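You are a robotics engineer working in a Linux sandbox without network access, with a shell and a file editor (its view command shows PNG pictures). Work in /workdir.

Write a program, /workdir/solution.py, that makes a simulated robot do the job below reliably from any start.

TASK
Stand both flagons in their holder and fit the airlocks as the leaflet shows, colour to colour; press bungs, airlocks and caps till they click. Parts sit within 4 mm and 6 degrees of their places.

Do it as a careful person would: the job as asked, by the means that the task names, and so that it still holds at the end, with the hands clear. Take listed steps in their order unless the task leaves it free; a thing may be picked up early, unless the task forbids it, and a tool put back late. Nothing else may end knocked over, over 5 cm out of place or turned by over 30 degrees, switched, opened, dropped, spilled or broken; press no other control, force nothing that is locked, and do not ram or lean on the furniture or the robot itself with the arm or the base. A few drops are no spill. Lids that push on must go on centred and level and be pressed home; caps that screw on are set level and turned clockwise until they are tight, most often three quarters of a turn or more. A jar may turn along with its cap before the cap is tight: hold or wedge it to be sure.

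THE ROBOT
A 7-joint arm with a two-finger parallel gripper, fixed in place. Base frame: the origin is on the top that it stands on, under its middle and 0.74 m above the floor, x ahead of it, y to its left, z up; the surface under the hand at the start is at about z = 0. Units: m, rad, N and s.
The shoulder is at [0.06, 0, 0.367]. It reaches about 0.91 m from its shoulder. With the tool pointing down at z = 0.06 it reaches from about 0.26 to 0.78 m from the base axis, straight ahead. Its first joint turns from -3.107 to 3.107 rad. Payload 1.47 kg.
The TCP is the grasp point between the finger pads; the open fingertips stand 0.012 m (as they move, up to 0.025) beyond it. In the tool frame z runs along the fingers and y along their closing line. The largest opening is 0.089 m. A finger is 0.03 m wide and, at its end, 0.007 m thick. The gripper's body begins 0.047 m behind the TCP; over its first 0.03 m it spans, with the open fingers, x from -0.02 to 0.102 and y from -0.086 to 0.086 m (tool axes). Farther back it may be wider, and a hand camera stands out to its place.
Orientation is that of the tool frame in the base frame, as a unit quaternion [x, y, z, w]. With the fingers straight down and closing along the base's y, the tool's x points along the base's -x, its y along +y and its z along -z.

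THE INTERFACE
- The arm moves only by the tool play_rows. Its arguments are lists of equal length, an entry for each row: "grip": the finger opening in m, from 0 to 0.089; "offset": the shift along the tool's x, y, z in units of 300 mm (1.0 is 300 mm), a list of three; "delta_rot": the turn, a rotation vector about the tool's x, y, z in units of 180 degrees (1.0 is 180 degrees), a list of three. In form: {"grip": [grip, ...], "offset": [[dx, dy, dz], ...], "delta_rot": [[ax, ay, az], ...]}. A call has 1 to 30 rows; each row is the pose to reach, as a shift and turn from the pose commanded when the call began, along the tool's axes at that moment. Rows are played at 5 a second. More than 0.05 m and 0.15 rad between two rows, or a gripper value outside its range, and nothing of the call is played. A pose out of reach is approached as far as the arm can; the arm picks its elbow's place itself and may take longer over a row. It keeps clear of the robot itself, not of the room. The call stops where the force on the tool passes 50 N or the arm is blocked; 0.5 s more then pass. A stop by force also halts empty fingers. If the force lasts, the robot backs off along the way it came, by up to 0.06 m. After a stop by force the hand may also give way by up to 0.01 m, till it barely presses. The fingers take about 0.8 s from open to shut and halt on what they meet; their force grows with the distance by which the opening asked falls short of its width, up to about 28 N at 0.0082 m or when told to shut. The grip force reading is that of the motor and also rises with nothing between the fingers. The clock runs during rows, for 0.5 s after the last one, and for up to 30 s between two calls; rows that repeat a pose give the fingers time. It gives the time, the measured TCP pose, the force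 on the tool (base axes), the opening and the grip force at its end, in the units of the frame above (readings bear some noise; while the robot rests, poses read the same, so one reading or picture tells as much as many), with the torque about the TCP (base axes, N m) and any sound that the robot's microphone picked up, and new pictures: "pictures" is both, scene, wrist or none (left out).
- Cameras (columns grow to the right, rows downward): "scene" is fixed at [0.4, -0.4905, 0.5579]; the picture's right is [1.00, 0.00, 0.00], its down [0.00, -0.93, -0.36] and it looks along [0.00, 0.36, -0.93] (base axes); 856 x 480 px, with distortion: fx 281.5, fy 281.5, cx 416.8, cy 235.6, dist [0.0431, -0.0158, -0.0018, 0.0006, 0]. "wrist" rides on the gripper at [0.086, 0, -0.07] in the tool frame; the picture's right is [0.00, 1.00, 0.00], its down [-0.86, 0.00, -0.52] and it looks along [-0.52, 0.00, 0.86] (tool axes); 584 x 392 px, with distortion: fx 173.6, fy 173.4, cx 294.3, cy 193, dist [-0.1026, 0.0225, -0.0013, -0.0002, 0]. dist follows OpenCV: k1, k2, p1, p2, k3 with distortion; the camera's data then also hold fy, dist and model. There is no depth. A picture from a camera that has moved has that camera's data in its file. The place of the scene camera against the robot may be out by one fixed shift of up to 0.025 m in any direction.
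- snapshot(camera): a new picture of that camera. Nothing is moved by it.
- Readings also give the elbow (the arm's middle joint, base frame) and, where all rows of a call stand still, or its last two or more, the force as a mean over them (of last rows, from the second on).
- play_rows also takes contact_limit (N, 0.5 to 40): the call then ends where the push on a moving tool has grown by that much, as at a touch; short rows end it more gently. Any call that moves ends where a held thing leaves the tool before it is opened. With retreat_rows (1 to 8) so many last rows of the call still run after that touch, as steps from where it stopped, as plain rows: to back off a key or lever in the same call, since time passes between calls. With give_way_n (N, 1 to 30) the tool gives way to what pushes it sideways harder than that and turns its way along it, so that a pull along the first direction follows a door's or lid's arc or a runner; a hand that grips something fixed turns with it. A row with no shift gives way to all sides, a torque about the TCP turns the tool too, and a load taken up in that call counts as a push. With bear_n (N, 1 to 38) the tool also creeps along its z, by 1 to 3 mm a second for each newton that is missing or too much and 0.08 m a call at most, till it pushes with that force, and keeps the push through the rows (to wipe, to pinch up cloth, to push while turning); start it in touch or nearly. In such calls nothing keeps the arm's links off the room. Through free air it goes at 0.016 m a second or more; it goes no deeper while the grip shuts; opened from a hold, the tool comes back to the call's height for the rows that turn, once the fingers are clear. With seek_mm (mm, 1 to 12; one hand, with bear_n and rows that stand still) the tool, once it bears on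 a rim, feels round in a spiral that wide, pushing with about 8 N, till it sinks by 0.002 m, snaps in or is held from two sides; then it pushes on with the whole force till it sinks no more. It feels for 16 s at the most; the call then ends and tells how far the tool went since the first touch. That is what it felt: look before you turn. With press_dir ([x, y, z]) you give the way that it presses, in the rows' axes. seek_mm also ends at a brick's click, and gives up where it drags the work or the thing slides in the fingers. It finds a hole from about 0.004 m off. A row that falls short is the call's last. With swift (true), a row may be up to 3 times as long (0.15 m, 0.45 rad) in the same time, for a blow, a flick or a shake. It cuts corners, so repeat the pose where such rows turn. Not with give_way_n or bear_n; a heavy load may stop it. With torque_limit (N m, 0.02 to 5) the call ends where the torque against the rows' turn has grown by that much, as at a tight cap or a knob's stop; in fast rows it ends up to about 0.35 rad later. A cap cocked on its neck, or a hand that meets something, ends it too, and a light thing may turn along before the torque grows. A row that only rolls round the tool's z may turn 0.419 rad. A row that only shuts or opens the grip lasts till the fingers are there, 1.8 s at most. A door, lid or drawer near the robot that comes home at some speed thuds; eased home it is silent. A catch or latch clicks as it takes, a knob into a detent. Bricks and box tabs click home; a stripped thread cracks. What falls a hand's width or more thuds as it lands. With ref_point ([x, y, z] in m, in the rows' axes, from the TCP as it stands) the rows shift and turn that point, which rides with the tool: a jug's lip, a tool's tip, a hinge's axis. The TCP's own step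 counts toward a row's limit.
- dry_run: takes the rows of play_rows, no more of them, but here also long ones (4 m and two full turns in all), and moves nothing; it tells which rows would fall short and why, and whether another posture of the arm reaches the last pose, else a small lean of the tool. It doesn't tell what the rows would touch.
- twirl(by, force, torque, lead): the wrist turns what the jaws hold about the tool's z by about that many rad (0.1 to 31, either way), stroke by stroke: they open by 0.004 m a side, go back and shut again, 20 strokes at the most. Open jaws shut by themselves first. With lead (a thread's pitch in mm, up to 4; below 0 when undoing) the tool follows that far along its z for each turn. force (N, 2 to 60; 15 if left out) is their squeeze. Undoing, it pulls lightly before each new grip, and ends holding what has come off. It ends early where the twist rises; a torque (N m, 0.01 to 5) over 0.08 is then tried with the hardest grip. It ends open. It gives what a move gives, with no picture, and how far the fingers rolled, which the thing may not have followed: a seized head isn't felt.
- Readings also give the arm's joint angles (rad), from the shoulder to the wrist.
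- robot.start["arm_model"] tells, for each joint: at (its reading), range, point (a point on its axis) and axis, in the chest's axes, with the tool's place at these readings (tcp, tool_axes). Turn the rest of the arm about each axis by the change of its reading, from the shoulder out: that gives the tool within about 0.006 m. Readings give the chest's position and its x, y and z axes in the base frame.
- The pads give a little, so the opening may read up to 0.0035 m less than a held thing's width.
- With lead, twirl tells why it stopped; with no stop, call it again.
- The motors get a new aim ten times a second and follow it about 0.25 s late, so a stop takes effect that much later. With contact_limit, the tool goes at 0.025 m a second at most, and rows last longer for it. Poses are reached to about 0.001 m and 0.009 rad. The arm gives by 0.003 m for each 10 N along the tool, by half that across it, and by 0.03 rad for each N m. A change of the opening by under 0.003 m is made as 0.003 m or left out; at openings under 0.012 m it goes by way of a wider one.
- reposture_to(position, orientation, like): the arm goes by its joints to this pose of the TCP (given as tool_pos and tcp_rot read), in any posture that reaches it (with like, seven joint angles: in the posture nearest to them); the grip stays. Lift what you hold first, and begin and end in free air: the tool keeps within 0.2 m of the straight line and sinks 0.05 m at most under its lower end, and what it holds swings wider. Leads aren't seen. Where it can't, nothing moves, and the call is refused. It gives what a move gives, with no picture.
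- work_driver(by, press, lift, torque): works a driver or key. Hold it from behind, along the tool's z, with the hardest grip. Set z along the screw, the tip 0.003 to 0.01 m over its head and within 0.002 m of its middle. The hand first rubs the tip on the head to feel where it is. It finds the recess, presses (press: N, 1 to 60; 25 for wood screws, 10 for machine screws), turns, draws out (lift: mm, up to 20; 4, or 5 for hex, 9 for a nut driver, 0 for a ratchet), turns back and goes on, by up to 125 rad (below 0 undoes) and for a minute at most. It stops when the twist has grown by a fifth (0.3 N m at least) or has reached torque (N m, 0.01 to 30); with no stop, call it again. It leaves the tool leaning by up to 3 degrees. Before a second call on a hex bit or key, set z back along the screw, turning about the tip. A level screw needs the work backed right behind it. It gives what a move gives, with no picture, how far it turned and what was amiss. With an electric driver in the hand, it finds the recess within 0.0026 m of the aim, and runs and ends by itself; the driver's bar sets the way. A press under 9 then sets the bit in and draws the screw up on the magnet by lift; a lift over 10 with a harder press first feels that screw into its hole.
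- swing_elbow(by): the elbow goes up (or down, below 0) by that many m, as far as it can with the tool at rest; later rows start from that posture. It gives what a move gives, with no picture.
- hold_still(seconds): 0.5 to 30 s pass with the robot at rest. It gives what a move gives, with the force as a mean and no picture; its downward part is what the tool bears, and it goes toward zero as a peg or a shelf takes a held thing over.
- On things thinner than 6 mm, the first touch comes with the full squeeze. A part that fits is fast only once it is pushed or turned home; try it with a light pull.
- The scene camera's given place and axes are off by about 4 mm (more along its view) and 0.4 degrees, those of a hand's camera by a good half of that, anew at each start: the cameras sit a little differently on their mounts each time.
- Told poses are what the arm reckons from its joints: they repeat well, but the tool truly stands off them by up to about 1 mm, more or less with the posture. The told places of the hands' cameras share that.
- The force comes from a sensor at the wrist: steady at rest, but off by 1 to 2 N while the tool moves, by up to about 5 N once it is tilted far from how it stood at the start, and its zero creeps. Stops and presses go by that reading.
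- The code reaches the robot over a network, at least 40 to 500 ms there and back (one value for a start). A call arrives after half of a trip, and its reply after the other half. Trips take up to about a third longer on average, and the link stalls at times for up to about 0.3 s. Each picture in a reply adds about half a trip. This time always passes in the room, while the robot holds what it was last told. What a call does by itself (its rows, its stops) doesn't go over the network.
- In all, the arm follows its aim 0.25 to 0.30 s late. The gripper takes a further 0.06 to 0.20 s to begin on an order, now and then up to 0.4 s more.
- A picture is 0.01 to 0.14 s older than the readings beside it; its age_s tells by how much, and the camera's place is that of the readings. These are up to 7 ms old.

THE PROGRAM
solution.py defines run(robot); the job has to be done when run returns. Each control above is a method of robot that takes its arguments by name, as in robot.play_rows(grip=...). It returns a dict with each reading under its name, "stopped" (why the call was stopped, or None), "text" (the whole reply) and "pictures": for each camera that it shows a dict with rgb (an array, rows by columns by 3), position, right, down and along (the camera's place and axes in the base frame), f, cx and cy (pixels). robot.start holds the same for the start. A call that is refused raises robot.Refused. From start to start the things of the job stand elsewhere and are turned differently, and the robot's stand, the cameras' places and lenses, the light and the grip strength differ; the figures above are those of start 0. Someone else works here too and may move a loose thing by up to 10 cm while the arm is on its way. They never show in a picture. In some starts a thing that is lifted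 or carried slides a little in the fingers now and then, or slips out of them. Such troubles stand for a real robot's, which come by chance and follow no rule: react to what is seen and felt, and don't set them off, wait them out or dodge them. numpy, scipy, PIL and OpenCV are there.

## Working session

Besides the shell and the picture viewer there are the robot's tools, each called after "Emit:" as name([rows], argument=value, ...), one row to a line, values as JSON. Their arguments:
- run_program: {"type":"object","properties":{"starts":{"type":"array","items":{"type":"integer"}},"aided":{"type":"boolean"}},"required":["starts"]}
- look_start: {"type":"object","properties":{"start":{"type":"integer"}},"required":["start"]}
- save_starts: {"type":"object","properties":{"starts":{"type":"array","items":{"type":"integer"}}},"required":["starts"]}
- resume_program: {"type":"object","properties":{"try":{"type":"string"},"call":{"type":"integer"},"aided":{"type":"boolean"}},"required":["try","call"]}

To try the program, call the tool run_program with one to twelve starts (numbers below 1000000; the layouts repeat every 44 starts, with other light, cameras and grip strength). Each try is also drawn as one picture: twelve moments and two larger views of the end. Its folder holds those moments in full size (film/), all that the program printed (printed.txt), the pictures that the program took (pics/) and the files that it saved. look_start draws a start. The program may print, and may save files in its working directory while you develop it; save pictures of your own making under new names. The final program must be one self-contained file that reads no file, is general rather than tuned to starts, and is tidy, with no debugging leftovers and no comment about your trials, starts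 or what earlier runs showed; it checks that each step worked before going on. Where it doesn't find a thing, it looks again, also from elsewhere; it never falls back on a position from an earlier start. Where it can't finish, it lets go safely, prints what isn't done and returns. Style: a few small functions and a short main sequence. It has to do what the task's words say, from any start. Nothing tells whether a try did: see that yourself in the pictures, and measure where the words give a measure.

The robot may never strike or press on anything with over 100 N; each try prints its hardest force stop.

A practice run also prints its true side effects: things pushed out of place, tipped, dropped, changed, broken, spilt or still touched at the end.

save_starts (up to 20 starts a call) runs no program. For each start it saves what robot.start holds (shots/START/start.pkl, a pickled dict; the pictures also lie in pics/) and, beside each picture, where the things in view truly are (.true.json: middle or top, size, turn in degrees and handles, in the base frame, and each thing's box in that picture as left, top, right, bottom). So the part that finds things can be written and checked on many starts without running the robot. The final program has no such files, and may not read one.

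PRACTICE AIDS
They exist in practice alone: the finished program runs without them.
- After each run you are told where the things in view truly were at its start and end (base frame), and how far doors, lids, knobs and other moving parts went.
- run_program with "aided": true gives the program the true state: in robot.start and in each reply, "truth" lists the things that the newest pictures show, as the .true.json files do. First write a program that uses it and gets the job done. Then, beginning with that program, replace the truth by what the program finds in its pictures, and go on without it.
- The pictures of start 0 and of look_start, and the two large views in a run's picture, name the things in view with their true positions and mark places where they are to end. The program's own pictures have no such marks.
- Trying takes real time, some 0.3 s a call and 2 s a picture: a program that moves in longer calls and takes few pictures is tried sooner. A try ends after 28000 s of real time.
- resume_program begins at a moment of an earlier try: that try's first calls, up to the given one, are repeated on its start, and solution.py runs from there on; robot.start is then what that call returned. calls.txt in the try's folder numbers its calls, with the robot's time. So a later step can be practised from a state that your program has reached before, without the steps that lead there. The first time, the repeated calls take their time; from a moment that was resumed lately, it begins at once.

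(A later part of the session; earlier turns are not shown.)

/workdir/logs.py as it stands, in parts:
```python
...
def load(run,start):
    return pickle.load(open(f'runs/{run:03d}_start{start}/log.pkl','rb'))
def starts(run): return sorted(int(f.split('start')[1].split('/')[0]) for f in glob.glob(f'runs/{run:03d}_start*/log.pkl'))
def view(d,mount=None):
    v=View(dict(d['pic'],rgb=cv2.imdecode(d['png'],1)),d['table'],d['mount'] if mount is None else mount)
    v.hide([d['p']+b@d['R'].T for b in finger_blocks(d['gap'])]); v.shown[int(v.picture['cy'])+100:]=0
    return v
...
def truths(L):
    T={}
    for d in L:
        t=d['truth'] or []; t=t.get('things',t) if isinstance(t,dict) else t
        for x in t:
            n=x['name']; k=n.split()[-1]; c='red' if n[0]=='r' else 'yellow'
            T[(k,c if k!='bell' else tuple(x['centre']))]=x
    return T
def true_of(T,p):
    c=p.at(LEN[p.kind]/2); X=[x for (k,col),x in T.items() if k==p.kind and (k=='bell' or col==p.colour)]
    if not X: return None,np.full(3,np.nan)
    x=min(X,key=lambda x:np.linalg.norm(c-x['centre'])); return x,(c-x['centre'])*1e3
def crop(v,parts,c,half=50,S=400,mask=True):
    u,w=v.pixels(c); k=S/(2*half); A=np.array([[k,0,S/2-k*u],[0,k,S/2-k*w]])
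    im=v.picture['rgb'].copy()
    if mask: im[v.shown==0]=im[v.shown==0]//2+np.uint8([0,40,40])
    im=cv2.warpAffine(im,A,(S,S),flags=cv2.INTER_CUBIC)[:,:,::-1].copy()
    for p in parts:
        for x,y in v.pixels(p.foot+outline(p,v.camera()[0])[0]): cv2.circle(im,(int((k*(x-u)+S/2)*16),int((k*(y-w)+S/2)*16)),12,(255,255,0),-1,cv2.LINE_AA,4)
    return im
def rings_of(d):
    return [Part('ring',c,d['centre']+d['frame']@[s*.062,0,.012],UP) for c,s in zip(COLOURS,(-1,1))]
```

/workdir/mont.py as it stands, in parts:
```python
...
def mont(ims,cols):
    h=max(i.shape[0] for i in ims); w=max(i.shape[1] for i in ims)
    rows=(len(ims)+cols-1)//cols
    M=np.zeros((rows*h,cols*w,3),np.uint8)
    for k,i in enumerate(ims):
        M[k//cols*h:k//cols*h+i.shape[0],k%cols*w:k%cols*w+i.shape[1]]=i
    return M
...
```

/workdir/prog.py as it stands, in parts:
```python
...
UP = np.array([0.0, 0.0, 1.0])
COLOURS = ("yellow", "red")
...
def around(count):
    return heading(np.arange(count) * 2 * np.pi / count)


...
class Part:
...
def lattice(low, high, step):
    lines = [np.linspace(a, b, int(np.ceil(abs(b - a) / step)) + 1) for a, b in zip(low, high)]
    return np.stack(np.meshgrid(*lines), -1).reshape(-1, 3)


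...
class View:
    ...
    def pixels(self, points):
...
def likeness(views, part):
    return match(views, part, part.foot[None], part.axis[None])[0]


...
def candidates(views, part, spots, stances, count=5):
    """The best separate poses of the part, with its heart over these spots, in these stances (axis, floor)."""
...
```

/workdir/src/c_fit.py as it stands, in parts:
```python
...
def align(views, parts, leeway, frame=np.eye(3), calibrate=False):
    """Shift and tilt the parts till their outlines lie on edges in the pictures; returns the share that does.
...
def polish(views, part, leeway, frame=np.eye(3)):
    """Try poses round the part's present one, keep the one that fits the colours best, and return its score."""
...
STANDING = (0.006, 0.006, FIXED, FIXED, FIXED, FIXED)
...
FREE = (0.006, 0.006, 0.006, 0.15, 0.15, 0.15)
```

```bash
cd /workdir && cat src/c_fit.py src/d_arm.py
```

```text
def outline(part, eye):
    """The part's edges that show from the eye: points counted from its foot, directions, the band on each side."""
    bands, frame = opaque(part.kind), basis(part.axis, eye - part.foot)
    local, length = frame @ (eye - part.foot), max(band[1] for band in bands)
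    walls = [band for band in bands if band[5] != "dark"]
    corners = [(band[2], height, band[5]) for band in walls for height in band[:2]]
    circles = {corner[:2] for corner in corners if corners.count(corner) == 1}
    circles |= {(band[4], height) for band in walls for height in band[:2] if band[4] and height in (0, length)}
    pieces = []
    for radius, height in sorted(circles):
        spokes = around(int(12 + 1.2 * radius))
        pieces.append(np.c_[(spokes * radius + UP * height) * MM, np.cross(UP, spokes)])
    for (low, high, radius, *_), side in product(walls, (1, -1)):
        if radius * MM < local[0]:
            spoke = heading(side * np.arccos(radius * MM / local[0]))
            pieces += [np.r_[(spoke * radius + UP * height) * MM, UP][None] for height in np.arange(low + 1, high, 2.5)]
    points, tangents = np.hsplit(np.vstack(pieces), 2)
    rays, depths = unit(points - local), np.arange(-70, 70, 1.5)[:, None] * MM
    free = band_distances(bands, points[:, None] + rays[:, None] * depths[:46]).min((1, 2)) > -0.3 * MM
    points, tangents, rays = points[free], tangents[free], rays[free]
    beside = points[:, None] + unit(np.cross(rays, tangents))[:, None] * [[-MM], [MM]]
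    hits = (band_distances(bands, beside[:, :, None] + rays[:, None, None] * depths) < 0.4 * MM).reshape(len(rays), 2, -1)
    return points @ frame, tangents @ frame, np.where(hits.any(2), hits.argmax(2) % len(bands), -1)


def nearest_edges(view, part, points, tangents, sides, reach):
    """For each point: the pixel of a fitting edge near it, the direction across that edge, and how clear it is."""
    pixels = view.pixels(points)
    along = unit(view.pixels(points + 0.1 * MM * tangents) - pixels)
    across, steps = along[:, ::-1] * (-1, 1), np.arange(-reach - 2, reach + 2.1, 0.25)
    lines = pixels[:, None] + across[:, None] * steps[:, None]

    def sample(image, shift=0.0):
        return cv2.remap(image, (lines + shift * along[:, None]).astype(np.float32), None, cv2.INTER_CUBIC)

    shown = np.clip([sample(view.maps[shade(band[5], part.colour)]) for band in opaque(part.kind)], 0, 1)
    shown = shown[np.where(sides < 0, sides[:, ::-1], sides), np.arange(len(points))[:, None]]
    shown = np.where(sides[..., None] < 0, 1 - shown, shown)
    fitting = 0.15 + shown[:, 0, :-14] * shown[:, 1, 14:]
    colours = sample(view.rgb, -0.7) + sample(view.rgb) + sample(view.rgb, 0.7)
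    slope = np.linalg.norm(gaussian_filter1d(colours, 2.5, axis=1, order=1), axis=2)
    before, here, after = slope[:, 6:-8], slope[:, 7:-7], slope[:, 8:-6]
    steps = steps[7:-7] + np.clip(0.125 * (before - after) / np.minimum(before - 2 * here + after, -1e-9), -0.2, 0.2)
    strength = ((here >= before) & (here > after)) * fitting * here ** 2 / (here ** 2 + 60)
    best = np.arange(len(points)), (strength * here ** 0.5 * np.exp(-(steps / reach) ** 2)).argmax(1)
    return pixels + across * steps[best][:, None], across, strength[best]


def align(views, parts, leeway, frame=np.eye(3), calibrate=False):
    """Shift and tilt the parts till their outlines lie on edges in the pictures; returns the share that does.

    leeway tells how far heart and axis may plausibly go along the axes of the frame."""
    firsts, mount = [replace(part) for part in parts], views[0].mount
    scale = np.r_[np.tile(leeway, len(parts)), [0.006] * 3 * calibrate, [0.01] * 3 * calibrate]
    changes = np.zeros(len(scale))

    def misfits(changes):
        steps = (changes * scale).reshape(-1, 2, 3)
        if calibrate:
            mount[:] = steps[-1].ravel()
        for part, first, (shift, lean) in zip(parts, firsts, steps @ frame.T):
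            part.axis = unit(first.axis + lean)
            part.foot = part.foot + first.heart + shift - part.heart
        return [((view.pixels(part.foot + points @ swing(axis, part.axis).T) - pixels) * across).sum(1)
                for view, part, axis, points, pixels, across, _ in marks]

    def costs(changes):
        return np.concatenate([changes] + [misfit / np.hypot(1, misfit * 2 / reach) * mark[-1] * 0.5
                                           for misfit, mark in zip(misfits(changes), marks)])

    for reach in (6, 4, 2.5, 1.5):
        marks = []
        for view, part in product(views, parts):
            points, tangents, sides = outline(part, view.camera()[0])
            seen = view.read("plain", part.foot + points)[1] > 0
            if seen.sum() > 10:
                marks.append((view, part, part.axis, points[seen], *nearest_edges(
                    view, part, part.foot + points[seen], tangents[seen], sides[seen], reach)))
        if not marks:
            return 0.0
        changes = least_squares(costs, changes, ftol=1e-3, max_nfev=10).x
        left = misfits(changes)
    return np.mean(np.concatenate([(abs(misfit) < 0.7) * mark[-1] for misfit, mark in zip(left, marks)]))


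def polish(views, part, leeway, frame=np.eye(3)):
    """Try poses round the part's present one, keep the one that fits the colours best, and return its score."""
    noise = np.random.default_rng(0).normal(size=(5, 120, 2, 3)) * np.reshape(leeway, (2, 3)) @ frame.T
    noise[:, 0] = 0
    for steps, size in zip(noise, (1, 0.7, 0.45, 0.25, 0.12)):
        axes = unit(part.axis + size * steps[:, 1])
        feet = part.heart + size * steps[:, 0] - axes * HEART[part.kind][0] * MM
        scores = match(views, part, feet, axes)
        part.foot, part.axis = feet[scores.argmax()], axes[scores.argmax()]
    return scores.max()


FIXED = 1e-5
STANDING = (0.006, 0.006, FIXED, FIXED, FIXED, FIXED)
LYING = (0.006, 0.006, FIXED, 0.2, 0.2, FIXED)
FREE = (0.006, 0.006, 0.006, 0.15, 0.15, 0.15)


# ---------------------------------------------------------------- the arm

WIDE = 0.089
CAMERA, SIGHT = np.array([0.086, 0, -0.07]), unit(np.array([-0.36, 0, 0.93]))
HAND = np.vstack([lattice((-0.02, -0.05, -0.07), (0.035, 0.05, -0.052), 0.025),
                  lattice((-0.06, -0.05, -0.15), (0.04, 0.05, -0.08), 0.035),
                  lattice((0.05, -0.012, -0.12), (0.097, 0.012, -0.066), 0.025)])


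def tool_frames(pointing, closing):
    return np.stack([np.cross(closing, pointing), closing, pointing], -1)


class Arm:
    """The robot's calls, its last readings and its kinematics."""

    def __init__(self, robot):
        self.robot, self.reply, self.opening, self.clicks = robot, robot.start, WIDE, 0
        self.model = {name: np.array(value) for name, value in robot.start["arm_model"].items()}
        self.low, self.high = self.model["range"].T.copy()
        self.low[3] = 0.6

    position = property(lambda self: np.array(self.reply["tool_pos"]))
    rotation = property(lambda self: Rotation.from_quat(self.reply["tcp_rot"]).as_matrix())
    joints = property(lambda self: np.array(self.reply["joint angles"]))
    gap = property(lambda self: self.reply["finger_gap"])
    force = property(lambda self: np.array(self.reply["ft_force"]))

    def call(self, control, **arguments):
        try:
            self.reply = control(**arguments)
        except self.robot.Refused as refusal:
            raise Trouble(f"a move was refused ({refusal})") from None
        self.clicks += any("heard" in line and "snap" in line for line in self.reply["text"].splitlines())
        return self.reply["stopped"]

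    def shift(self, way, step=0.02, rotation=np.eye(3), **options):
        """Move straight by this way, and turn by this rotation, both in base axes. Returns why it stopped."""
        offset, twist = way @ self.rotation, Rotation.from_matrix(rotation).as_rotvec() @ self.rotation
        rows = int(np.clip(np.ceil(max(np.linalg.norm(offset) / step, np.linalg.norm(twist) / 0.08)), 1, 30))
        shares = np.arange(1, rows + 1)[:, None] / rows
        return self.call(self.robot.play_rows, grip=[self.opening] * rows, offset=(shares * offset / 0.3).tolist(),
                         delta_rot=(shares * twist / np.pi).tolist(), **options)

    def stay(self, rows=1, **options):
        still = [[0, 0, 0]] * rows
        return self.call(self.robot.play_rows, grip=[self.opening] * rows, offset=still, delta_rot=still, **options)

    def grip(self, opening):
        self.opening = float(np.clip(opening, 0, WIDE))
        self.stay(2)

    def reposture(self, joints):
        position, rotation = (item[0] for item in self.forward(joints[None])[:2])
        return self.call(self.robot.reposture_to, position=position.tolist(), like=joints.tolist(),
                         orientation=Rotation.from_matrix(rotation).as_quat().tolist())

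    def forward(self, joints):
        """For each set of joint angles: the tool's position and rotation, and each joint's place and axis."""
        rotation = np.tile(np.eye(3), (len(joints), 1, 1))
        origin, places, axes = np.array(self.robot.start["chest position"]), [], []
        for angle, point, axis in zip((joints - self.model["at"]).T, self.model["point"], self.model["axis"]):
            places.append(origin + rotation @ point)
            axes.append(rotation @ axis)
            rotation = rotation @ turn(np.outer(angle, axis))
            origin = places[-1] - rotation @ point
        return (origin + rotation @ self.model["tcp"], rotation @ self.model["tool_axes"].T,
                np.stack(places, 1), np.stack(axes, 1))

    def inverse(self, positions, rotations, joints=None):
        """Joint angles for these poses, with the elbow up unless others are given to start from, and the misses."""
        if joints is None:
            wrists = positions - 0.2 * rotations[:, :, 2] - self.model["point"][0]
            joints = np.tile([0, 0.2, 0, 1.6, 0, 1.35, 0], (len(positions), 1))
            joints[:, 0] = np.arctan2(wrists[:, 1], wrists[:, 0])
            rest = self.forward(joints)[1].transpose(0, 2, 1) @ rotations
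            joints[:, 6] = np.arctan2(rest[:, 1, 0] - rest[:, 0, 1], rest[:, 0, 0] + rest[:, 1, 1])
        for _ in range(25):
            reached, turned, places, axes = self.forward(joints)
            miss = np.c_[positions - reached, 0.3 * Rotation.from_matrix(rotations @ turned.transpose(0, 2, 1)).as_rotvec()]
            effect = np.concatenate([np.cross(axes, reached[:, None] - places), 0.3 * axes], 2)
            effect[:, 2] = 0
            step = (effect @ np.linalg.solve(effect.transpose(0, 2, 1) @ effect + 1e-4 * np.eye(6), miss[..., None]))[..., 0]
            joints = joints + step * np.minimum(1, 0.4 / (abs(step).max(1, keepdims=True) + 1e-9))
            joints[:, 6] = (joints[:, 6] + np.pi) % (2 * np.pi) - np.pi
            joints[:, :6] = np.clip(joints[:, :6], self.low[:6], self.high[:6])
        return joints, np.linalg.norm(miss, axis=1)
```

```bash
cd /workdir && cat src/e_cell.py src/z_main.py src/dev.py build.sh logs.py fake.py t_plan.py t_cal.py
```

```text
# ---------------------------------------------------------------- the workplace

STAND = [Box(np.array([-0.0075, 0.055, 0.08]), np.eye(3), (0.15, 0.18, 0.022)),
         Box(np.array([0.0, 0.0, 0.03]), np.eye(3), (0.13, 0.11, 0.03)),
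         Box(np.array([-0.11, 0.18, 0.6]), np.eye(3), (0.04, 0.04, 0.6))]
COLUMN = Box(np.array([0.06, 0.0, 0.25]), np.eye(3), (0.07, 0.07, 0.2))


class Cell:
    """What is known of the things on the table, and moves that keep clear of them."""

    def __init__(self, robot):
        self.arm, self.mount = Arm(robot), np.zeros(6)
        self.table = table_hue(robot.start["pictures"]["wrist"])
        self.parts = [Part(kind, colour) for kind in ("flagon", "bung", "airlock", "bell", "cap") for colour in COLOURS]
        self.rings, self.furniture, self.held = {}, {}, None
        self.centre = self.frame = None

    def spot(self, along, back, height=0.0):
        """A point counted from the holder: along it towards the red ring, and back towards the leaflet."""
        return self.centre + self.frame @ (along, back, height)

    def look(self):
        arm = self.arm
        arm.stay(pictures="wrist")
        view = View(arm.reply["pictures"]["wrist"], self.table, self.mount)
        view.hide([arm.position + block @ arm.rotation.T for block in finger_blocks(arm.gap)])
        view.shown[int(view.picture["cy"]) + 100:] = 0
        return view

    def clearance(self, joints, gaps, load=None, ignore=()):
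        """For each posture: the least room left round the arm, the hand and a load given in the tool frame."""
        position, rotation, places, _ = self.arm.forward(joints)
        near = np.vstack([block for gap in gaps for block in finger_blocks(gap)] + (load.hoops() if load else []))
        flange, shares = position - 0.2 * rotation[:, :, 2], np.linspace(0, 1, 5)[:, None]
        links = [first[:, None] + shares * (second - first)[:, None]
                 for first, second in ((places[:, 3], places[:, 4]), (places[:, 4], places[:, 6]), (places[:, 6], flange))]
        points = np.concatenate([position[:, None] + np.vstack([near, HAND]) @ rotation.transpose(0, 2, 1), *links], 1)
        girth = np.r_[np.zeros(len(near)), np.full(len(HAND), 0.012), np.full(15, 0.07)]
        room = points[..., 2] - girth
        room[:, :len(near)] = np.where(room[:, :len(near)] > 0.001, 1, -1)
        for thing in [*STAND, *self.furniture.values(), *self.rings.values(), *self.parts]:
            if thing not in ignore and getattr(thing, "foot", 0) is not None:
                room = np.minimum(room, thing.distance(points) - girth)
        return np.minimum(room.min(1), (COLUMN.distance(points) - girth)[:, :-10].min(1))

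    def rate(self, positions, rotations, gaps, **options):
        """Joint angles for each pose, and a cost that grows near obstacles and the joints' limits."""
        arm = self.arm
        joints, miss = arm.inverse(positions, rotations)
        room = self.clearance(joints, gaps, **options)
        slack = np.minimum(joints - arm.low, arm.high - joints).min(1)
        cost = 12 * ramp(room, 0.025, 0) ** 3 + 4 * ramp(slack, 0.7, 0) ** 2
        return joints, np.where((miss < 0.001) & (room > 0.001) & (slack > 0.1), cost, np.inf)

    def route(self, goal, height):
        """Postures from here to the goal that keep the hand's lean and pass at this height or above."""
        arm = self.arm
        change = goal - arm.joints
        shares = np.linspace(0, 1, int(np.max(abs(change) / (0.6, 0.5, 0.6, 0.6, 0.6, 0.6, 1.2))) + 2)[:, None]
        line = arm.joints + shares * change
        positions, rotations = arm.forward(line)[:2]
        levels = np.maximum(positions[0, 2] + shares[:, 0] * (positions[-1, 2] - positions[0, 2]), height)
        raised = levels > positions[:, 2] + 0.003
        positions[:, 2] = np.maximum(positions[:, 2], levels)
        ups = unit(rotations[0, 2] + shares * (rotations[-1, 2] - rotations[0, 2]))
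        way = arm.inverse(positions, rotations @ swing(ups, rotations[:, 2]), line)[0]
        return np.vstack([line[0], way[1 - raised[0]:len(way) - 1 + raised[-1]], goal])

    def travel(self, goal):
        """Go to this posture by the lowest way that is clear."""
        gaps, ways = [self.arm.gap], []
        needed = min(0.03, self.clearance(np.array([self.arm.joints, goal]), gaps, self.held).min() - 0.002)
        for height in (0, 0.1, 0.16, 0.22, 0.28, 0.34, 0.4, 0.47, 0.55):
            way = self.route(goal, height)
            passed = np.vstack([np.linspace(first, second, 8)[1:] for first, second in zip(way, way[1:])])
            ways.append((self.clearance(passed, gaps, self.held).min(), way))
            if ways[-1][0] >= needed:
                break
        room, way = max(ways, key=lambda entry: entry[0])
        if room < min(needed, 0.005):
            raise Trouble("no clear way for the arm")
        for joints in way[1:]:
            if stopped := self.arm.reposture(joints):
                raise Trouble(f"the arm was stopped on its way ({stopped})")

    def look_at(self, target, distance, side):
        """Take a picture of the target, from about this distance and this side."""
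        sides, leans, stretches = (np.array(values) for values in zip(*product(
            around(16), (0, 0.3, -0.25, 0.6), (1, 1.3))))
        across = np.cross(-UP, sides)
        rotations = tool_frames(np.tile(-UP, (len(sides), 1)), across) @ turn(np.outer(-leans, (0, 1, 0)))
        positions = target - rotations @ CAMERA - rotations @ SIGHT * distance * stretches[:, None]
        joints, cost = self.rate(positions, rotations, [self.arm.gap], load=self.held)
        cost += 2 * (1 - sides @ side) + 2 * abs(leans) + 4 * (stretches - 1)
        if not np.isfinite(cost.min()):
            raise Trouble("no place to look from")
        self.travel(joints[cost.argmin()])
        return self.look()

    def set_holder(self, yellow, red):
        self.rings = {"yellow": yellow, "red": red}
        self.centre, along = (yellow.foot + red.foot) / 2 * (1, 1, 0), unit(red.foot - yellow.foot)
        self.frame = np.column_stack([along, np.cross(UP, along), UP])
        self.furniture.update(board=Box(self.spot(0, 0), self.frame, (0.135, 0.052, BOARD)),
                              wall=Box(self.spot(0, 0.94), self.frame, (2, 0.5, 2)))
        self.furniture.setdefault("leaflet", Box(self.spot(0, 0.34), self.frame, (0.8, 0.12, 0.28)))


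def ring_pair(view):
    """The yellow and the red ring, if the picture shows them at the right distance from each other."""
    spots = lattice((-0.4, -0.8, 0), (0.9, 0.8, 0), 0.005)
    found = [candidates([view], Part("ring", colour), spots, [(UP, BOARD)]) for colour in COLOURS]
    pairs = [(min(likeness([view], ring) for ring in pair), pair) for pair in product(*found)
             if abs(np.linalg.norm(pair[0].foot - pair[1].foot) - RING_SPACING) < 0.012]
    score, pair = max(pairs, key=lambda entry: entry[0], default=(0, None))
    return pair if score > 0.62 else None


def find_holder(cell):
    """Rise clear of everything and find the holder, from higher up or with the fixed camera if need be."""
    arm, fixed = cell.arm, cell.arm.robot.start["pictures"]["scene"]
    for height in (0.38, 0.48, 0.58):
        arm.shift(UP * max(height - arm.position[2], 0), 0.04)
        if pair := ring_pair(cell.look()) or height > 0.4 and ring_pair(View(fixed, table_hue(fixed), np.zeros(6))):
            return cell.set_holder(*pair)
    raise Trouble("the holder is not in sight")


def run(robot):
    cell = Cell(robot)
    find_holder(cell)
    along, back = cell.frame.T[:2]
    for u, side, distance in ((0.22, back, 0.4), (0.22, -back, 0.36), (0, -along, 0.36), (0, along, 0.36), (-0.22, -back, 0.36), (-0.22, back, 0.4),
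                              (0, back, 0.3), (0, -back, 0.3)):
        try:
            cell.look_at(cell.spot(u, 0), distance, side)
        except Trouble as trouble:
            print(trouble)


import pickle as _pk, time as _tm
_LOG=[]
_look=Cell.look
def _look2(self):
    v=_look(self); r=self.arm.reply
    import sys
    f=sys._getframe(1); tag=[]
    while f and len(tag)<3: tag.append(f.f_code.co_name); f=f.f_back
    ok,png=cv2.imencode('.png',v.picture['rgb'],[cv2.IMWRITE_PNG_COMPRESSION,1])
    _LOG.append(dict(pic={k:x for k,x in v.picture.items() if k!='rgb'},png=png,p=self.arm.position,R=self.arm.rotation,gap=self.arm.gap,q=self.arm.joints,truth=r.get('truth'),t=r['time_s'],mount=self.mount.copy(),table=self.table,tag=tag,
        held=self.held and dict(vars(self.held)),parts=[dict(vars(p)) for p in self.parts],centre=self.centre,frame=self.frame))
    return v
Cell.look=_look2
_run=run
def run(robot):
    _LOG.clear()
    try: _run(robot)
    finally: _pk.dump(_LOG,open('log.pkl','wb'))
#!/bin/sh
cd /workdir; cat src/[a-z]_*.py > prog.py
if [ "$1" = final ]; then cp prog.py solution.py; else cat prog.py src/dev.py > solution.py; fi
python3 -c "import solution"
import pickle,glob,cv2,numpy as np
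import prog
from prog import *
from mont import mont
np.set_printoptions(precision=3,suppress=True,linewidth=200)
def load(run,start):
    return pickle.load(open(f'runs/{run:03d}_start{start}/log.pkl','rb'))
def starts(run): return sorted(int(f.split('start')[1].split('/')[0]) for f in glob.glob(f'runs/{run:03d}_start*/log.pkl'))
def view(d,mount=None):
    v=View(dict(d['pic'],rgb=cv2.imdecode(d['png'],1)),d['table'],d['mount'] if mount is None else mount)
    v.hide([d['p']+b@d['R'].T for b in finger_blocks(d['gap'])]); v.shown[int(v.picture['cy'])+100:]=0
    return v
LEN=dict(flagon=.135,bung=.027,airlock=.074,bell=.032,cap=.011)
def truths(L):
    T={}
    for d in L:
        t=d['truth'] or []; t=t.get('things',t) if isinstance(t,dict) else t
        for x in t:
            n=x['name']; k=n.split()[-1]; c='red' if n[0]=='r' else 'yellow'
            T[(k,c if k!='bell' else tuple(x['centre']))]=x
    return T
def true_of(T,p):
    c=p.at(LEN[p.kind]/2); X=[x for (k,col),x in T.items() if k==p.kind and (k=='bell' or col==p.colour)]
    if not X: return None,np.full(3,np.nan)
    x=min(X,key=lambda x:np.linalg.norm(c-x['centre'])); return x,(c-x['centre'])*1e3
def crop(v,parts,c,half=50,S=400,mask=True):
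    u,w=v.pixels(c); k=S/(2*half); A=np.array([[k,0,S/2-k*u],[0,k,S/2-k*w]])
    im=v.picture['rgb'].copy()
    if mask: im[v.shown==0]=im[v.shown==0]//2+np.uint8([0,40,40])
    im=cv2.warpAffine(im,A,(S,S),flags=cv2.INTER_CUBIC)[:,:,::-1].copy()
    for p in parts:
        for x,y in v.pixels(p.foot+outline(p,v.camera()[0])[0]): cv2.circle(im,(int((k*(x-u)+S/2)*16),int((k*(y-w)+S/2)*16)),12,(255,255,0),-1,cv2.LINE_AA,4)
    return im
def rings_of(d):
    return [Part('ring',c,d['centre']+d['frame']@[s*.062,0,.012],UP) for c,s in zip(COLOURS,(-1,1))]
"kinematic stand-in for planning tests"
import pickle,numpy as np
from scipy.spatial.transform import Rotation
class Fake:
    class Refused(Exception): pass
    def __init__(s,n):
        s.start=pickle.load(open(f'shots/{n}/start.pkl','rb')); s.r=dict(s.start); s.n=0; s.r['text']=''; s.r['stopped']=None
    def reposture_to(s,position,orientation,like):
        s.n+=1; s.r=dict(s.r,tool_pos=position,tcp_rot=orientation,**{'joint angles':like}); return s.r
    def play_rows(s,grip,offset,delta_rot,**k):
        R=Rotation.from_quat(s.r['tcp_rot']); p=np.array(s.r['tool_pos'])+R.apply(np.array(offset[-1])*.3); R=R*Rotation.from_rotvec(np.array(delta_rot[-1])*np.pi)
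        q=s.arm.inverse(p[None],R.as_matrix()[None],np.array([s.r['joint angles']]))[0][0]
        s.r=dict(s.r,tool_pos=p,tcp_rot=R.as_quat(),finger_gap=grip[-1],**{'joint angles':q}); return s.r
import prog,time,numpy as np
from fake import Fake
np.set_printoptions(precision=2,suppress=True)
A=prog.Arm.__init__
def init(s,r): A(s,r); r.arm=s
prog.Arm.__init__=init
for n in (1,2,9,15,22,25):
    t=time.time(); r=Fake(n); prog.run(r); print(n,r.n,time.time()-t,np.array(r.r['joint angles']))
from logs import *
import time
ims=[]
for s in starts(20):
    L=load(20,s); m=np.zeros(6); V=[view(d,m) for d in L]; R=rings_of(L[-1]); t=time.time()
    for r in R: polish(V,r,STANDING)
    q=align(V,R,STANDING,calibrate=True); t=time.time()-t
    T=truths(L); E=[]
    for (k,c),x in T.items():
        if k in('bung','cap'):
            p=Part(k,c,np.array(x['centre'])*[1,1,0],UP); align(V,[p],STANDING); E.append(true_of(T,p)[1][:2])
    S=[]
    for v in V:
        r=[replace(x) for x in R]; align([v],r,STANDING); S.append(np.linalg.norm(np.mean([(a.foot-b.foot)[:2]*1e3 for a,b in zip(r,R)],0)))
    print(s,len(V),f'{q:.2f} {t:.1f}s',np.round(m*1e3,1),'sp %.1f'%(1e3*np.linalg.norm(R[0].foot-R[1].foot)),np.round(np.mean(E,0),1),np.round(np.std(E,0),1),np.round(S,1))
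```

View /workdir/start0/pics/000_scene.png

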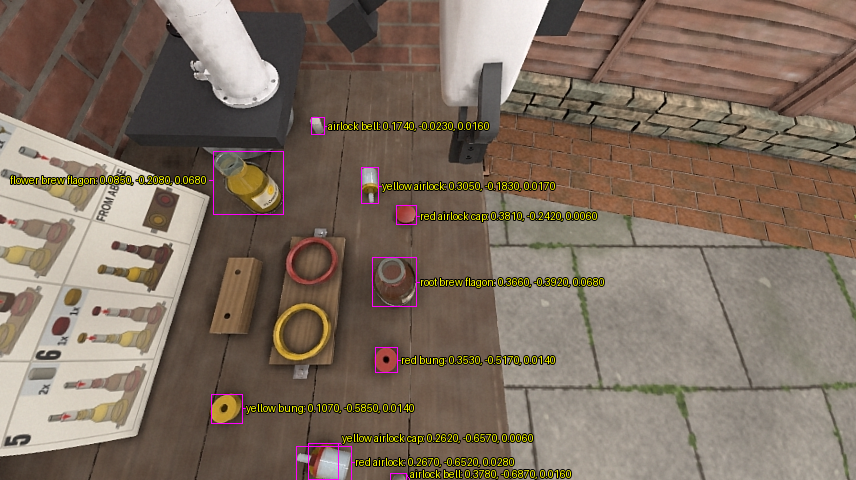

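```bash
cd /workdir && cat mont.py && python3 -c "
from logs import *
L=load(20,0)
ims=[cv2.imdecode(d['png'],1)[:,:,::-1].copy() for d in L]
cv2.imwrite('v/a.jpg',mont(ims,3))
import json
for x in L[-1]['truth'] : print(x)
"; ls shots/0 shots/0/pics; ls runs/020_start0
```

```text
import pickle,cv2,numpy as np,sys
def mont(ims,cols):
    h=max(i.shape[0] for i in ims); w=max(i.shape[1] for i in ims)
    rows=(len(ims)+cols-1)//cols
    M=np.zeros((rows*h,cols*w,3),np.uint8)
    for k,i in enumerate(ims):
        M[k//cols*h:k//cols*h+i.shape[0],k%cols*w:k%cols*w+i.shape[1]]=i
    return M
if __name__=='__main__':
    for g in range(0,20,6):
        ims=[]
        for s in range(g,min(g+6,20)):
            d=pickle.load(open(f'shots/{s}/start.pkl','rb'))
            im=d['pictures']['scene']['rgb'][:,:,::-1].copy()
            cv2.putText(im,str(s),(5,25),0,1,(255,0,255),2)
            ims.append(im)
        cv2.imwrite(f'v/m{g}.jpg',mont(ims,2))
{'name': 'flower brew flagon', 'centre': [0.085, -0.208, 0.068], 'size': [0.072, 0.072, 0.135], 'yaw': 80.0, 'tilt': 0, 'foot_top_z': [0.0, 0.135]}
{'name': 'airlock bell', 'centre': [0.378, -0.687, 0.016], 'size': [0.022, 0.022, 0.032], 'yaw': 60.0, 'tilt': 0, 'foot_top_z': [0.0, 0.032]}
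{'name': 'root brew flagon', 'centre': [0.366, -0.392, 0.068], 'size': [0.072, 0.072, 0.135], 'yaw': 82.0, 'tilt': 0, 'foot_top_z': [0.0, 0.135]}
{'name': 'airlock bell', 'centre': [0.174, -0.023, 0.016], 'size': [0.022, 0.022, 0.032], 'yaw': -180.0, 'tilt': 0, 'foot_top_z': [0.0, 0.032]}
{'name': 'yellow bung', 'centre': [0.107, -0.585, 0.014], 'size': [0.037, 0.037, 0.027], 'yaw': 141.0, 'tilt': 0, 'foot_top_z': [0.0, 0.027]}
{'name': 'yellow airlock', 'centre': [0.305, -0.183, 0.017], 'size': [0.034, 0.034, 0.074], 'yaw': -81.0, 'tilt': 90, 'foot_top_z': [0.0, 0.034]}
{'name': 'yellow airlock cap', 'centre': [0.262, -0.657, 0.006], 'size': [0.041, 0.041, 0.011], 'yaw': -21.0, 'tilt': 0, 'foot_top_z': [0.0, 0.011]}
{'name': 'red bung', 'centre': [0.353, -0.517, 0.014], 'size': [0.037, 0.037, 0.027], 'yaw': -120.0, 'tilt': 0, 'foot_top_z': [0.0, 0.027]}
{'name': 'red airlock', 'centre': [0.267, -0.652, 0.028], 'size': [0.034, 0.034, 0.074], 'yaw': -95.0, 'tilt': 90, 'foot_top_z': [0.011, 0.045]}
{'name': 'red airlock cap', 'centre': [0.381, -0.242, 0.006], 'size': [0.041, 0.041, 0.011], 'yaw': -62.0, 'tilt': 0, 'foot_top_z': [0.0, 0.011]}
{'name': 'airlock block', 'centre': [0.083, -0.41, 0.017], 'size': [0.13, 0.045, 0.034], 'yaw': 90.0, 'tilt': 0, 'foot_top_z': [0.0, 0.034]}
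{'name': 'airlock leaflet', 'centre': [-0.126, -0.414, 0.133], 'size': [0.42, 0.193, 0.265], 'yaw': 90.0, 'tilt': 0, 'foot_top_z': [0.0, 0.265]}
{'name': 'leaf blotter', 'centre': [0.163, -0.792, 0.016], 'size': [0.2, 0.056, 0.003], 'yaw': 180.0, 'tilt': 0, 'foot_top_z': [0.014, 0.017]}
shots/0:
pics
start.pkl

shots/0/pics:
000_scene.json
000_scene.png
000_scene.true.json
000_wrist.json
000_wrist.png
000_wrist.true.json
calls.txt
film
film.png
log.pkl
pics
printed.txt
solution.py
```

View /workdir/v/a.jpg

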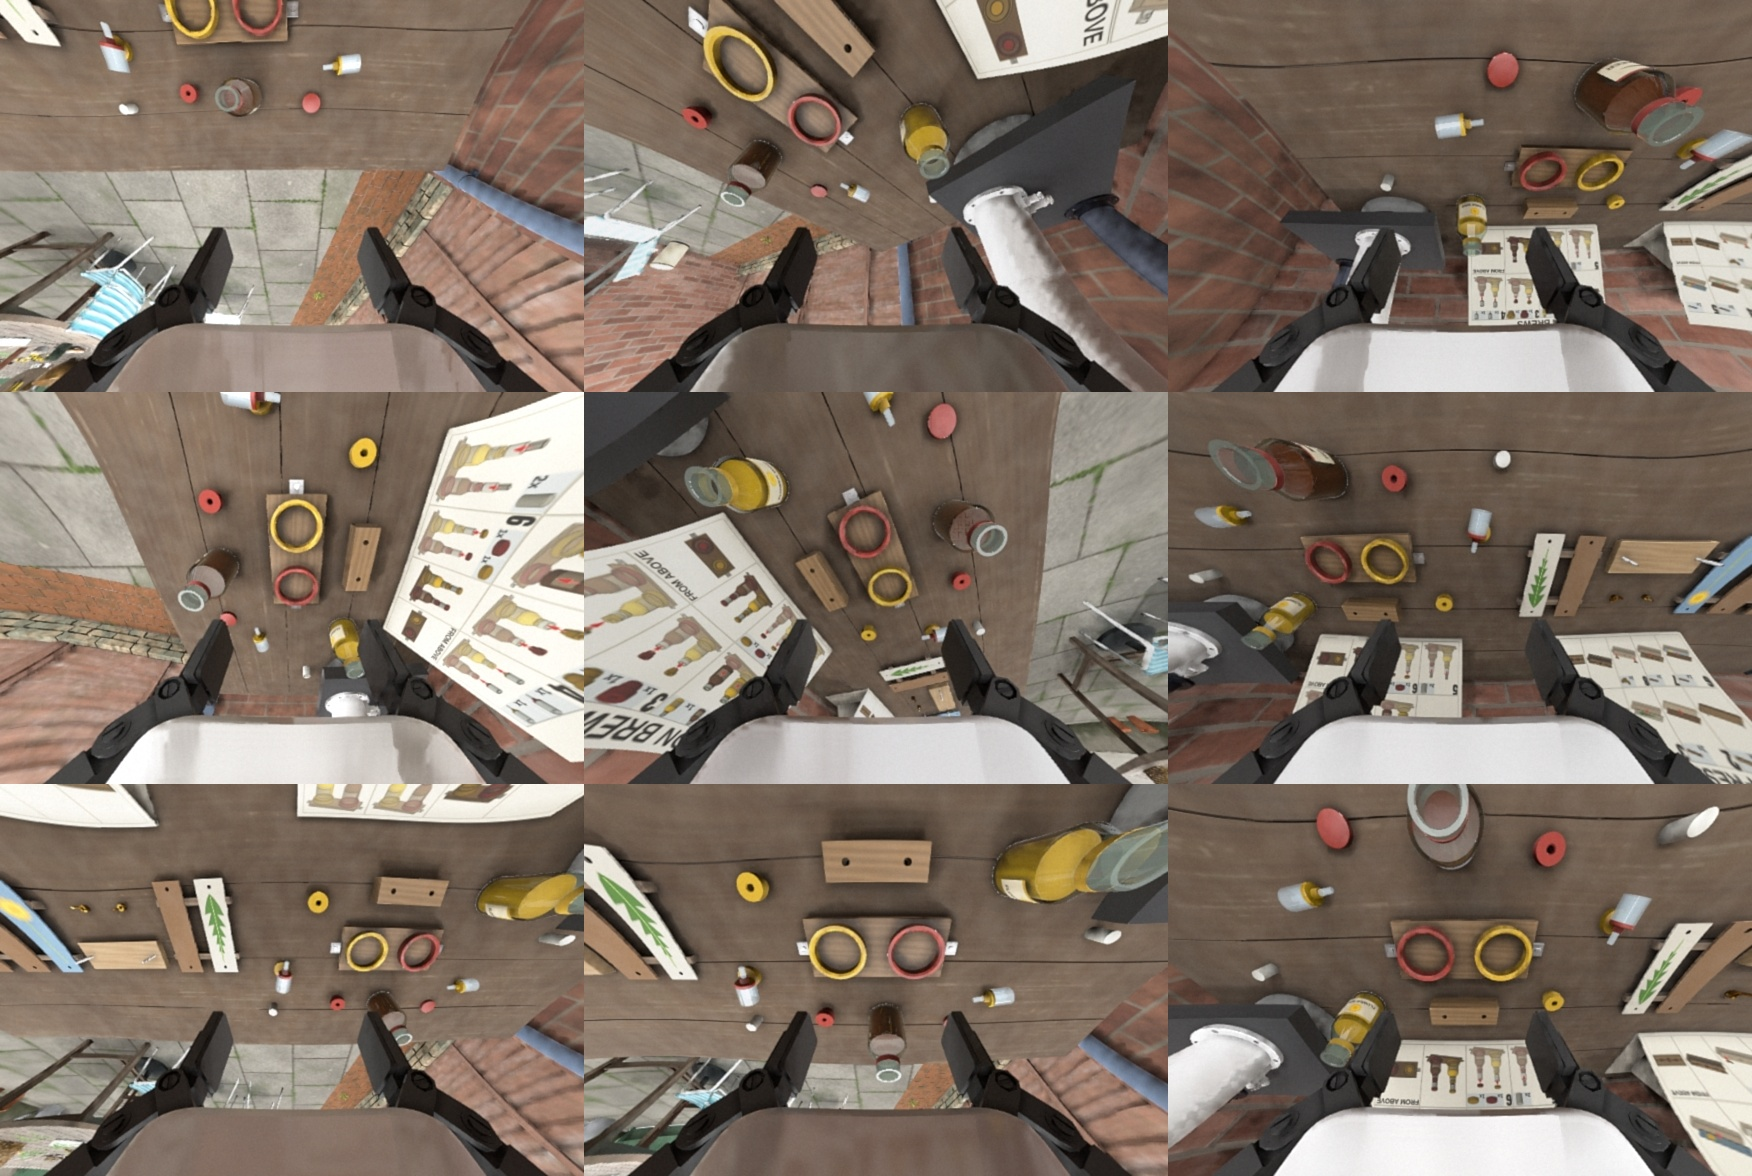

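```bash
cd /workdir && python3 -c "
import json,numpy as np,collections
np.set_printoptions(precision=3,suppress=True)
names=collections.Counter()
for s in range(44):
    T={}
    for cam in ('scene','wrist'):
        t=json.load(open(f'shots/{s}/pics/000_{cam}.true.json'))
        t=t.get('things',t) if isinstance(t,dict) else t
        for x in t: T[(x['name'],tuple(x['centre']))]=x
    for (n,c),x in T.items(): names[(n,tuple(x['size']))]+=1
for k,v in sorted(names.items()): print(k,v)
"
```

```text
('airlock bell', (0.022, 0.022, 0.032)) 88
('airlock block', (0.13, 0.045, 0.034)) 30
('airlock leaflet', (0.42, 0.193, 0.265)) 18
('corrugated card', (0.2, 0.056, 0.004)) 2
('flower brew flagon', (0.072, 0.072, 0.135)) 44
('leaf blotter', (0.2, 0.056, 0.003)) 5
('red airlock', (0.034, 0.034, 0.074)) 44
('red airlock cap', (0.041, 0.041, 0.011)) 44
('red bung', (0.037, 0.037, 0.027)) 44
('root brew flagon', (0.072, 0.072, 0.135)) 44
('short slatted rest', (0.158, 0.134, 0.014)) 5
('wing nut', (0.033, 0.014, 0.018)) 1
('yellow airlock', (0.034, 0.034, 0.074)) 44
('yellow airlock cap', (0.041, 0.041, 0.011)) 44
('yellow bung', (0.037, 0.037, 0.027)) 44
```

```bash
cd /workdir && cat > t_inv.py <<'EOF'
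from logs import *
import time,sys
def stances(kind):
    lying=[(a,0) for a in around(24)]
    if kind=='airlock':
        return [(a,f) for a in around(24) for f in (0,.012,.03)]+[(UP,.012),(UP,.003),(-UP,0),(-UP,.012)]
    return [(UP,0),(UP,.012),(UP,.034),(-UP,0)]+lying[::2]
for s in starts(20) if len(sys.argv)<2 else map(int,sys.argv[1:]):
    L=load(20,s); m=np.zeros(6); V=[view(d,m) for d in L]; R=rings_of(L[-1]); t=time.time()
    for r in R: polish(V,r,STANDING)
    q=align(V,R,STANDING,calibrate=True)
    T=truths(L); c,F=L[-1]['centre'],L[-1]['frame']
    spots=c+lattice((-.52,-.3,0),(.52,.26,0),.005)@F.T
    print('start',s)
    for k in ('flagon','airlock','bung','cap','bell'):
        for col in COLOURS[:1 if k=='bell' else 2]:
            t=time.time()
            C=candidates(V,Part(k,col),spots,stances(k),4)
            t1=time.time()-t
            out=[]
            for p in C:
                sc=polish(V,p,FREE if k=='airlock' else STANDING)
                out.append('%.2f(%.0f,%.1f)'%(sc,np.linalg.norm(true_of(T,p)[1]),p.axis[2]))
            print('  %-7s %-6s %.1f %.1f'%(k,col,t1,time.time()-t),*out)
EOF
python3 t_inv.py 0 7 24
```

```text
start 0
  flagon  yellow 2.0 2.2 0.79(1,1.0) 0.67(17,1.0) 0.58(47,1.0) 0.67(17,1.0)
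  flagon  red    0.3 0.5 0.65(1,1.0) 0.46(14,1.0) 0.65(1,1.0) 0.37(73,0.0)
  airlock yellow 14.7 15.0 0.92(1,-0.0) 0.73(633,0.0) 0.76(642,0.3) 0.70(547,-0.1)
  airlock red    10.1 10.3 0.88(2,0.1) 0.65(11,0.0) 0.85(4,0.2) 0.75(8,-0.2)
  bung    yellow 1.4 1.5 0.91(1,1.0) 0.80(445,-0.0) 0.77(203,-0.0) 0.78(209,0.0)
  bung    red    0.3 0.4 0.90(1,1.0) 0.72(262,-0.0) 0.72(247,-0.0) 0.70(246,-0.0)
  cap     yellow 1.2 1.3 0.90(172,1.0) 0.76(473,-0.0) 0.76(162,-0.0) 0.76(184,-0.0)
  cap     red    0.2 0.3 0.91(277,1.0) 0.89(2,1.0) 0.74(191,0.0) 0.75(200,0.0)
  bell    yellow 1.8 1.9 0.83(3,1.0) 0.78(467,0.0) 0.77(312,-0.0) 0.78(90,1.0)
start 7
  flagon  yellow 0.7 1.0 0.77(1,1.0) 0.65(14,1.0) 0.77(2,1.0) 0.51(36,1.0)
  flagon  red    0.4 0.6 0.73(1,1.0) 0.54(14,1.0) 0.73(1,1.0) 0.40(43,1.0)
  airlock yellow 17.5 17.7 0.74(455,0.2) 0.71(311,-0.0) 0.71(449,-0.0) 0.73(445,-0.2)
  airlock red    15.4 15.6 0.56(590,0.2) 0.56(97,0.0) 0.52(163,-0.0) 0.53(96,-0.3)
  bung    yellow 0.6 0.7 0.91(2,1.0) 0.76(227,0.0) 0.76(250,0.0) 0.76(341,-0.0)
  bung    red    0.3 0.4 0.85(2,1.0) 0.68(136,-0.0) 0.68(180,0.0) 0.69(274,0.0)
  cap     yellow 0.4 0.5 0.91(368,1.0) 0.88(2,-1.0) 0.77(240,-0.0) 0.75(233,-0.0)
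  cap     red    0.2 0.3 0.93(1,1.0) 0.85(291,1.0) 0.74(121,-0.0) 0.73(113,-0.0)
  bell    yellow 0.9 1.0 0.90(2,-1.0) 0.83(146,0.0) 0.78(147,-0.0) 0.76(135,0.0)
start 24
  flagon  yellow 0.6 0.8 0.77(1,1.0) 0.67(14,1.0) 0.54(13,-1.0) 0.67(14,1.0)
  flagon  red    0.2 0.4 0.68(2,1.0) 0.51(22,1.0) 0.43(37,1.0) 0.40(57,0.0)
  airlock yellow 18.6 18.8 0.86(3,0.2) 0.69(450,0.2) 0.72(527,-0.3) 0.73(498,-0.1)
  airlock red    18.1 18.4 0.91(2,0.1) 0.62(14,-0.1) 0.53(187,-1.0) 0.51(200,-0.0)
  bung    yellow 0.6 0.8 0.91(2,1.0) 0.78(121,-0.0) 0.76(194,-0.0) 0.77(169,-0.0)
  bung    red    0.3 0.5 0.95(1,1.0) 0.73(162,-0.0) 0.72(234,0.0) 0.72(103,-0.0)
  cap     yellow 0.4 0.5 0.90(270,1.0) 0.93(2,-1.0) 0.76(171,-0.0) 0.75(231,-0.0)
  cap     red    0.3 0.4 0.93(89,1.0) 0.84(3,-1.0) 0.73(140,-0.0) 0.74(113,-0.0)
  bell    yellow 1.4 1.5 0.89(1,1.0) 0.88(1,-1.0) 0.80(163,-0.0) 0.76(157,0.0)
```

```bash
cd /workdir && python3 -c "
from logs import *
ims=[]
for s in (7,13,23,24):
    L=load(20,s); T=truths(L); m=np.zeros(6); V=[view(d,m) for d in L]
    for k,x in T.items():
        if k[0]=='airlock':
            print(s,k,x['centre'],x['tilt'],x['foot_top_z'])
            if s==7 or x['foot_top_z'][0]>0.001 or x['tilt']!=90:
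              for v in V[3:9]: ims.append(crop(v,[],np.array(x['centre']),40,240))
cv2.imwrite('v/a.jpg',mont(ims,6))
"
```

```text
7 ('airlock', 'yellow') [0.342, -0.149, 0.049] 0 [0.012, 0.086]
7 ('airlock', 'red') [0.275, -0.194, 0.051] 0 [0.014, 0.088]
13 ('airlock', 'yellow') [0.14, -0.394, 0.017] 90 [-0.005, 0.039]
13 ('airlock', 'red') [0.189, -0.494, 0.049] 0 [0.012, 0.086]
23 ('airlock', 'yellow') [0.523, -0.119, 0.029] 90 [0.012, 0.046]
23 ('airlock', 'red') [0.48, 0.06, 0.017] 90 [0.0, 0.034]
24 ('airlock', 'yellow') [0.3, -0.354, 0.017] 81 [-0.008, 0.043]
24 ('airlock', 'red') [0.116, -0.432, 0.017] 90 [-0.004, 0.037]
```

View /workdir/v/a.jpg

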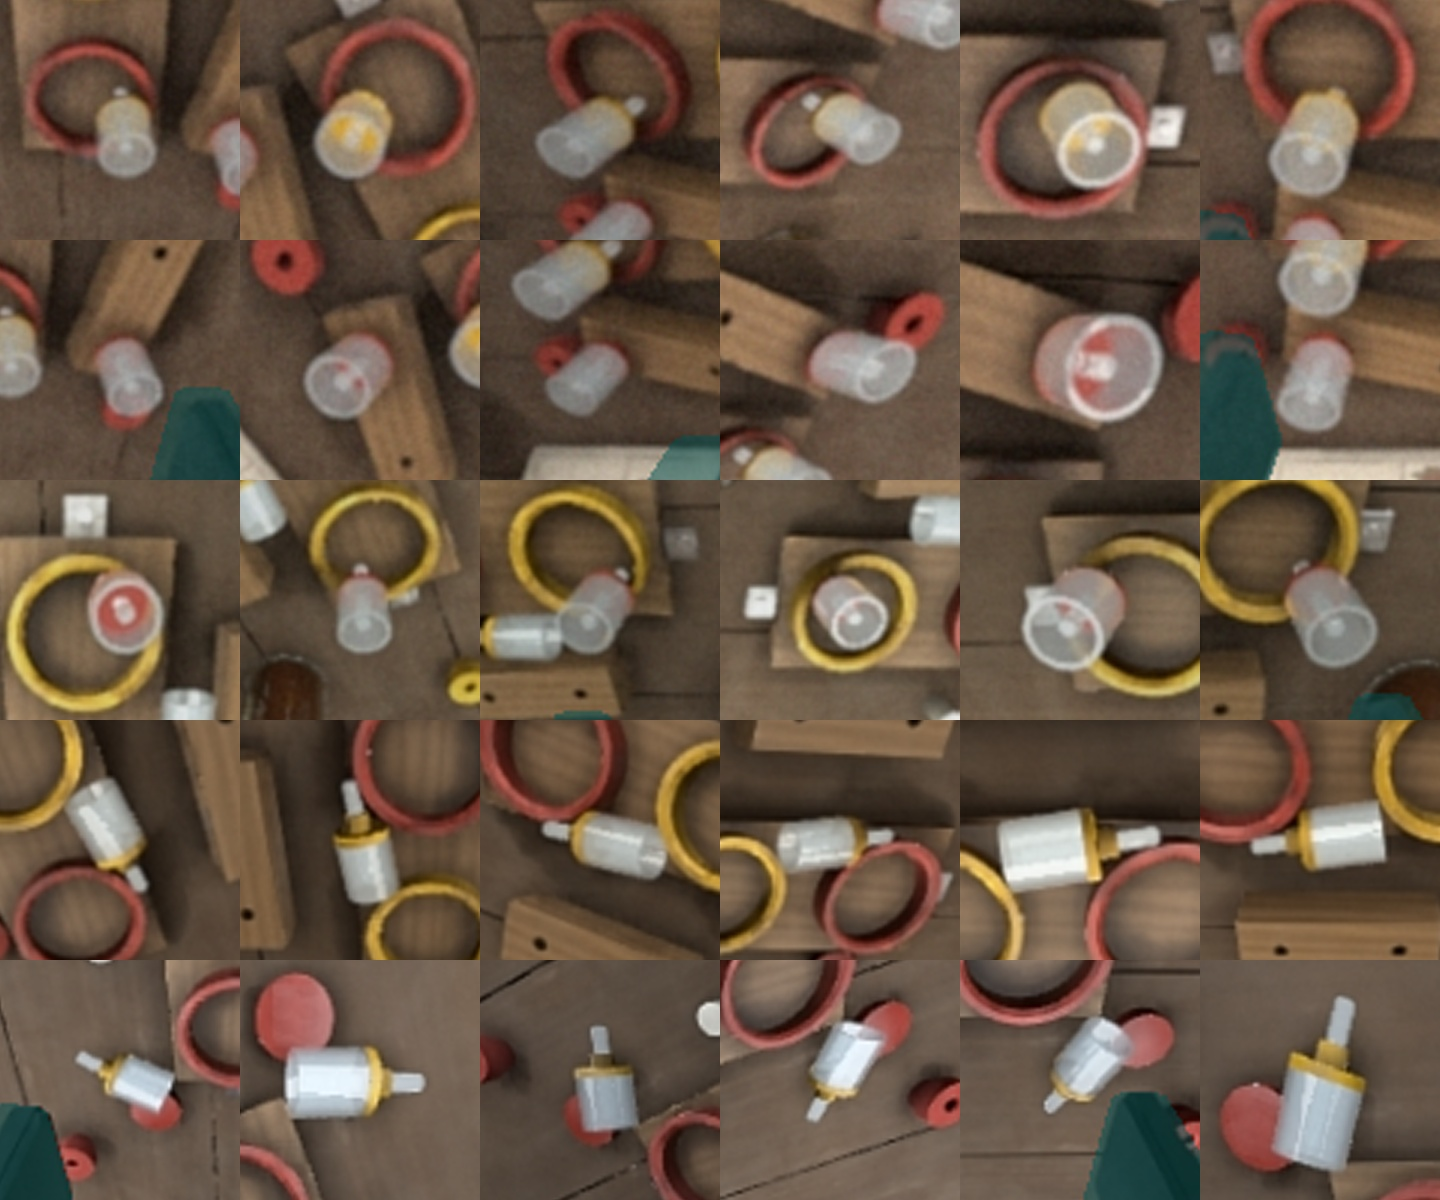

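```bash
cd /workdir && cat > t_maps.py <<'EOF'
from logs import *
def maps(v,c,half=40,S=200):
    u,w=v.pixels(c); k=S/(2*half); A=np.array([[k,0,S/2-k*u],[0,k,S/2-k*w]])
    M=v.maps
    im=np.stack([M['glass']*.5+.5*M['white'],M['glass']*.5+.5*M['white']+M['yellow'],M['red']+M['yellow']+M['white']],-1)
    return cv2.warpAffine((np.clip(im,0,1)*255).astype(np.uint8),A,(S,S),flags=cv2.INTER_NEAREST)
if __name__=='__main__':
  ims=[]
  for s,col in ((7,'yellow'),(7,'red'),(13,'red'),(15,'red'),(15,'yellow')):
    L=load(20,s); T=truths(L); m=np.zeros(6); V=[view(d,m) for d in L]
    x=T[('airlock',col)]
    if x['tilt']: continue
    p=Part('airlock',col,np.array(x['centre'])-UP*.037,UP); print(s,col,likeness(V,p),polish(V,p,STANDING))
    for v in V[3:7]: ims+= [crop(v,[p],np.array(x['centre']),40,200),maps(v,np.array(x['centre']))]
  cv2.imwrite('v/a.jpg',mont(ims,8))
EOF
python3 t_maps.py
```

```text
7 yellow 0.5453134831800678 0.5494095759864478
7 red 0.22614168968671894 0.34952566952408765
13 red 0.4316153242812385 0.47397015518545665
15 yellow 0.4622309655448537 0.48745795870776454
```

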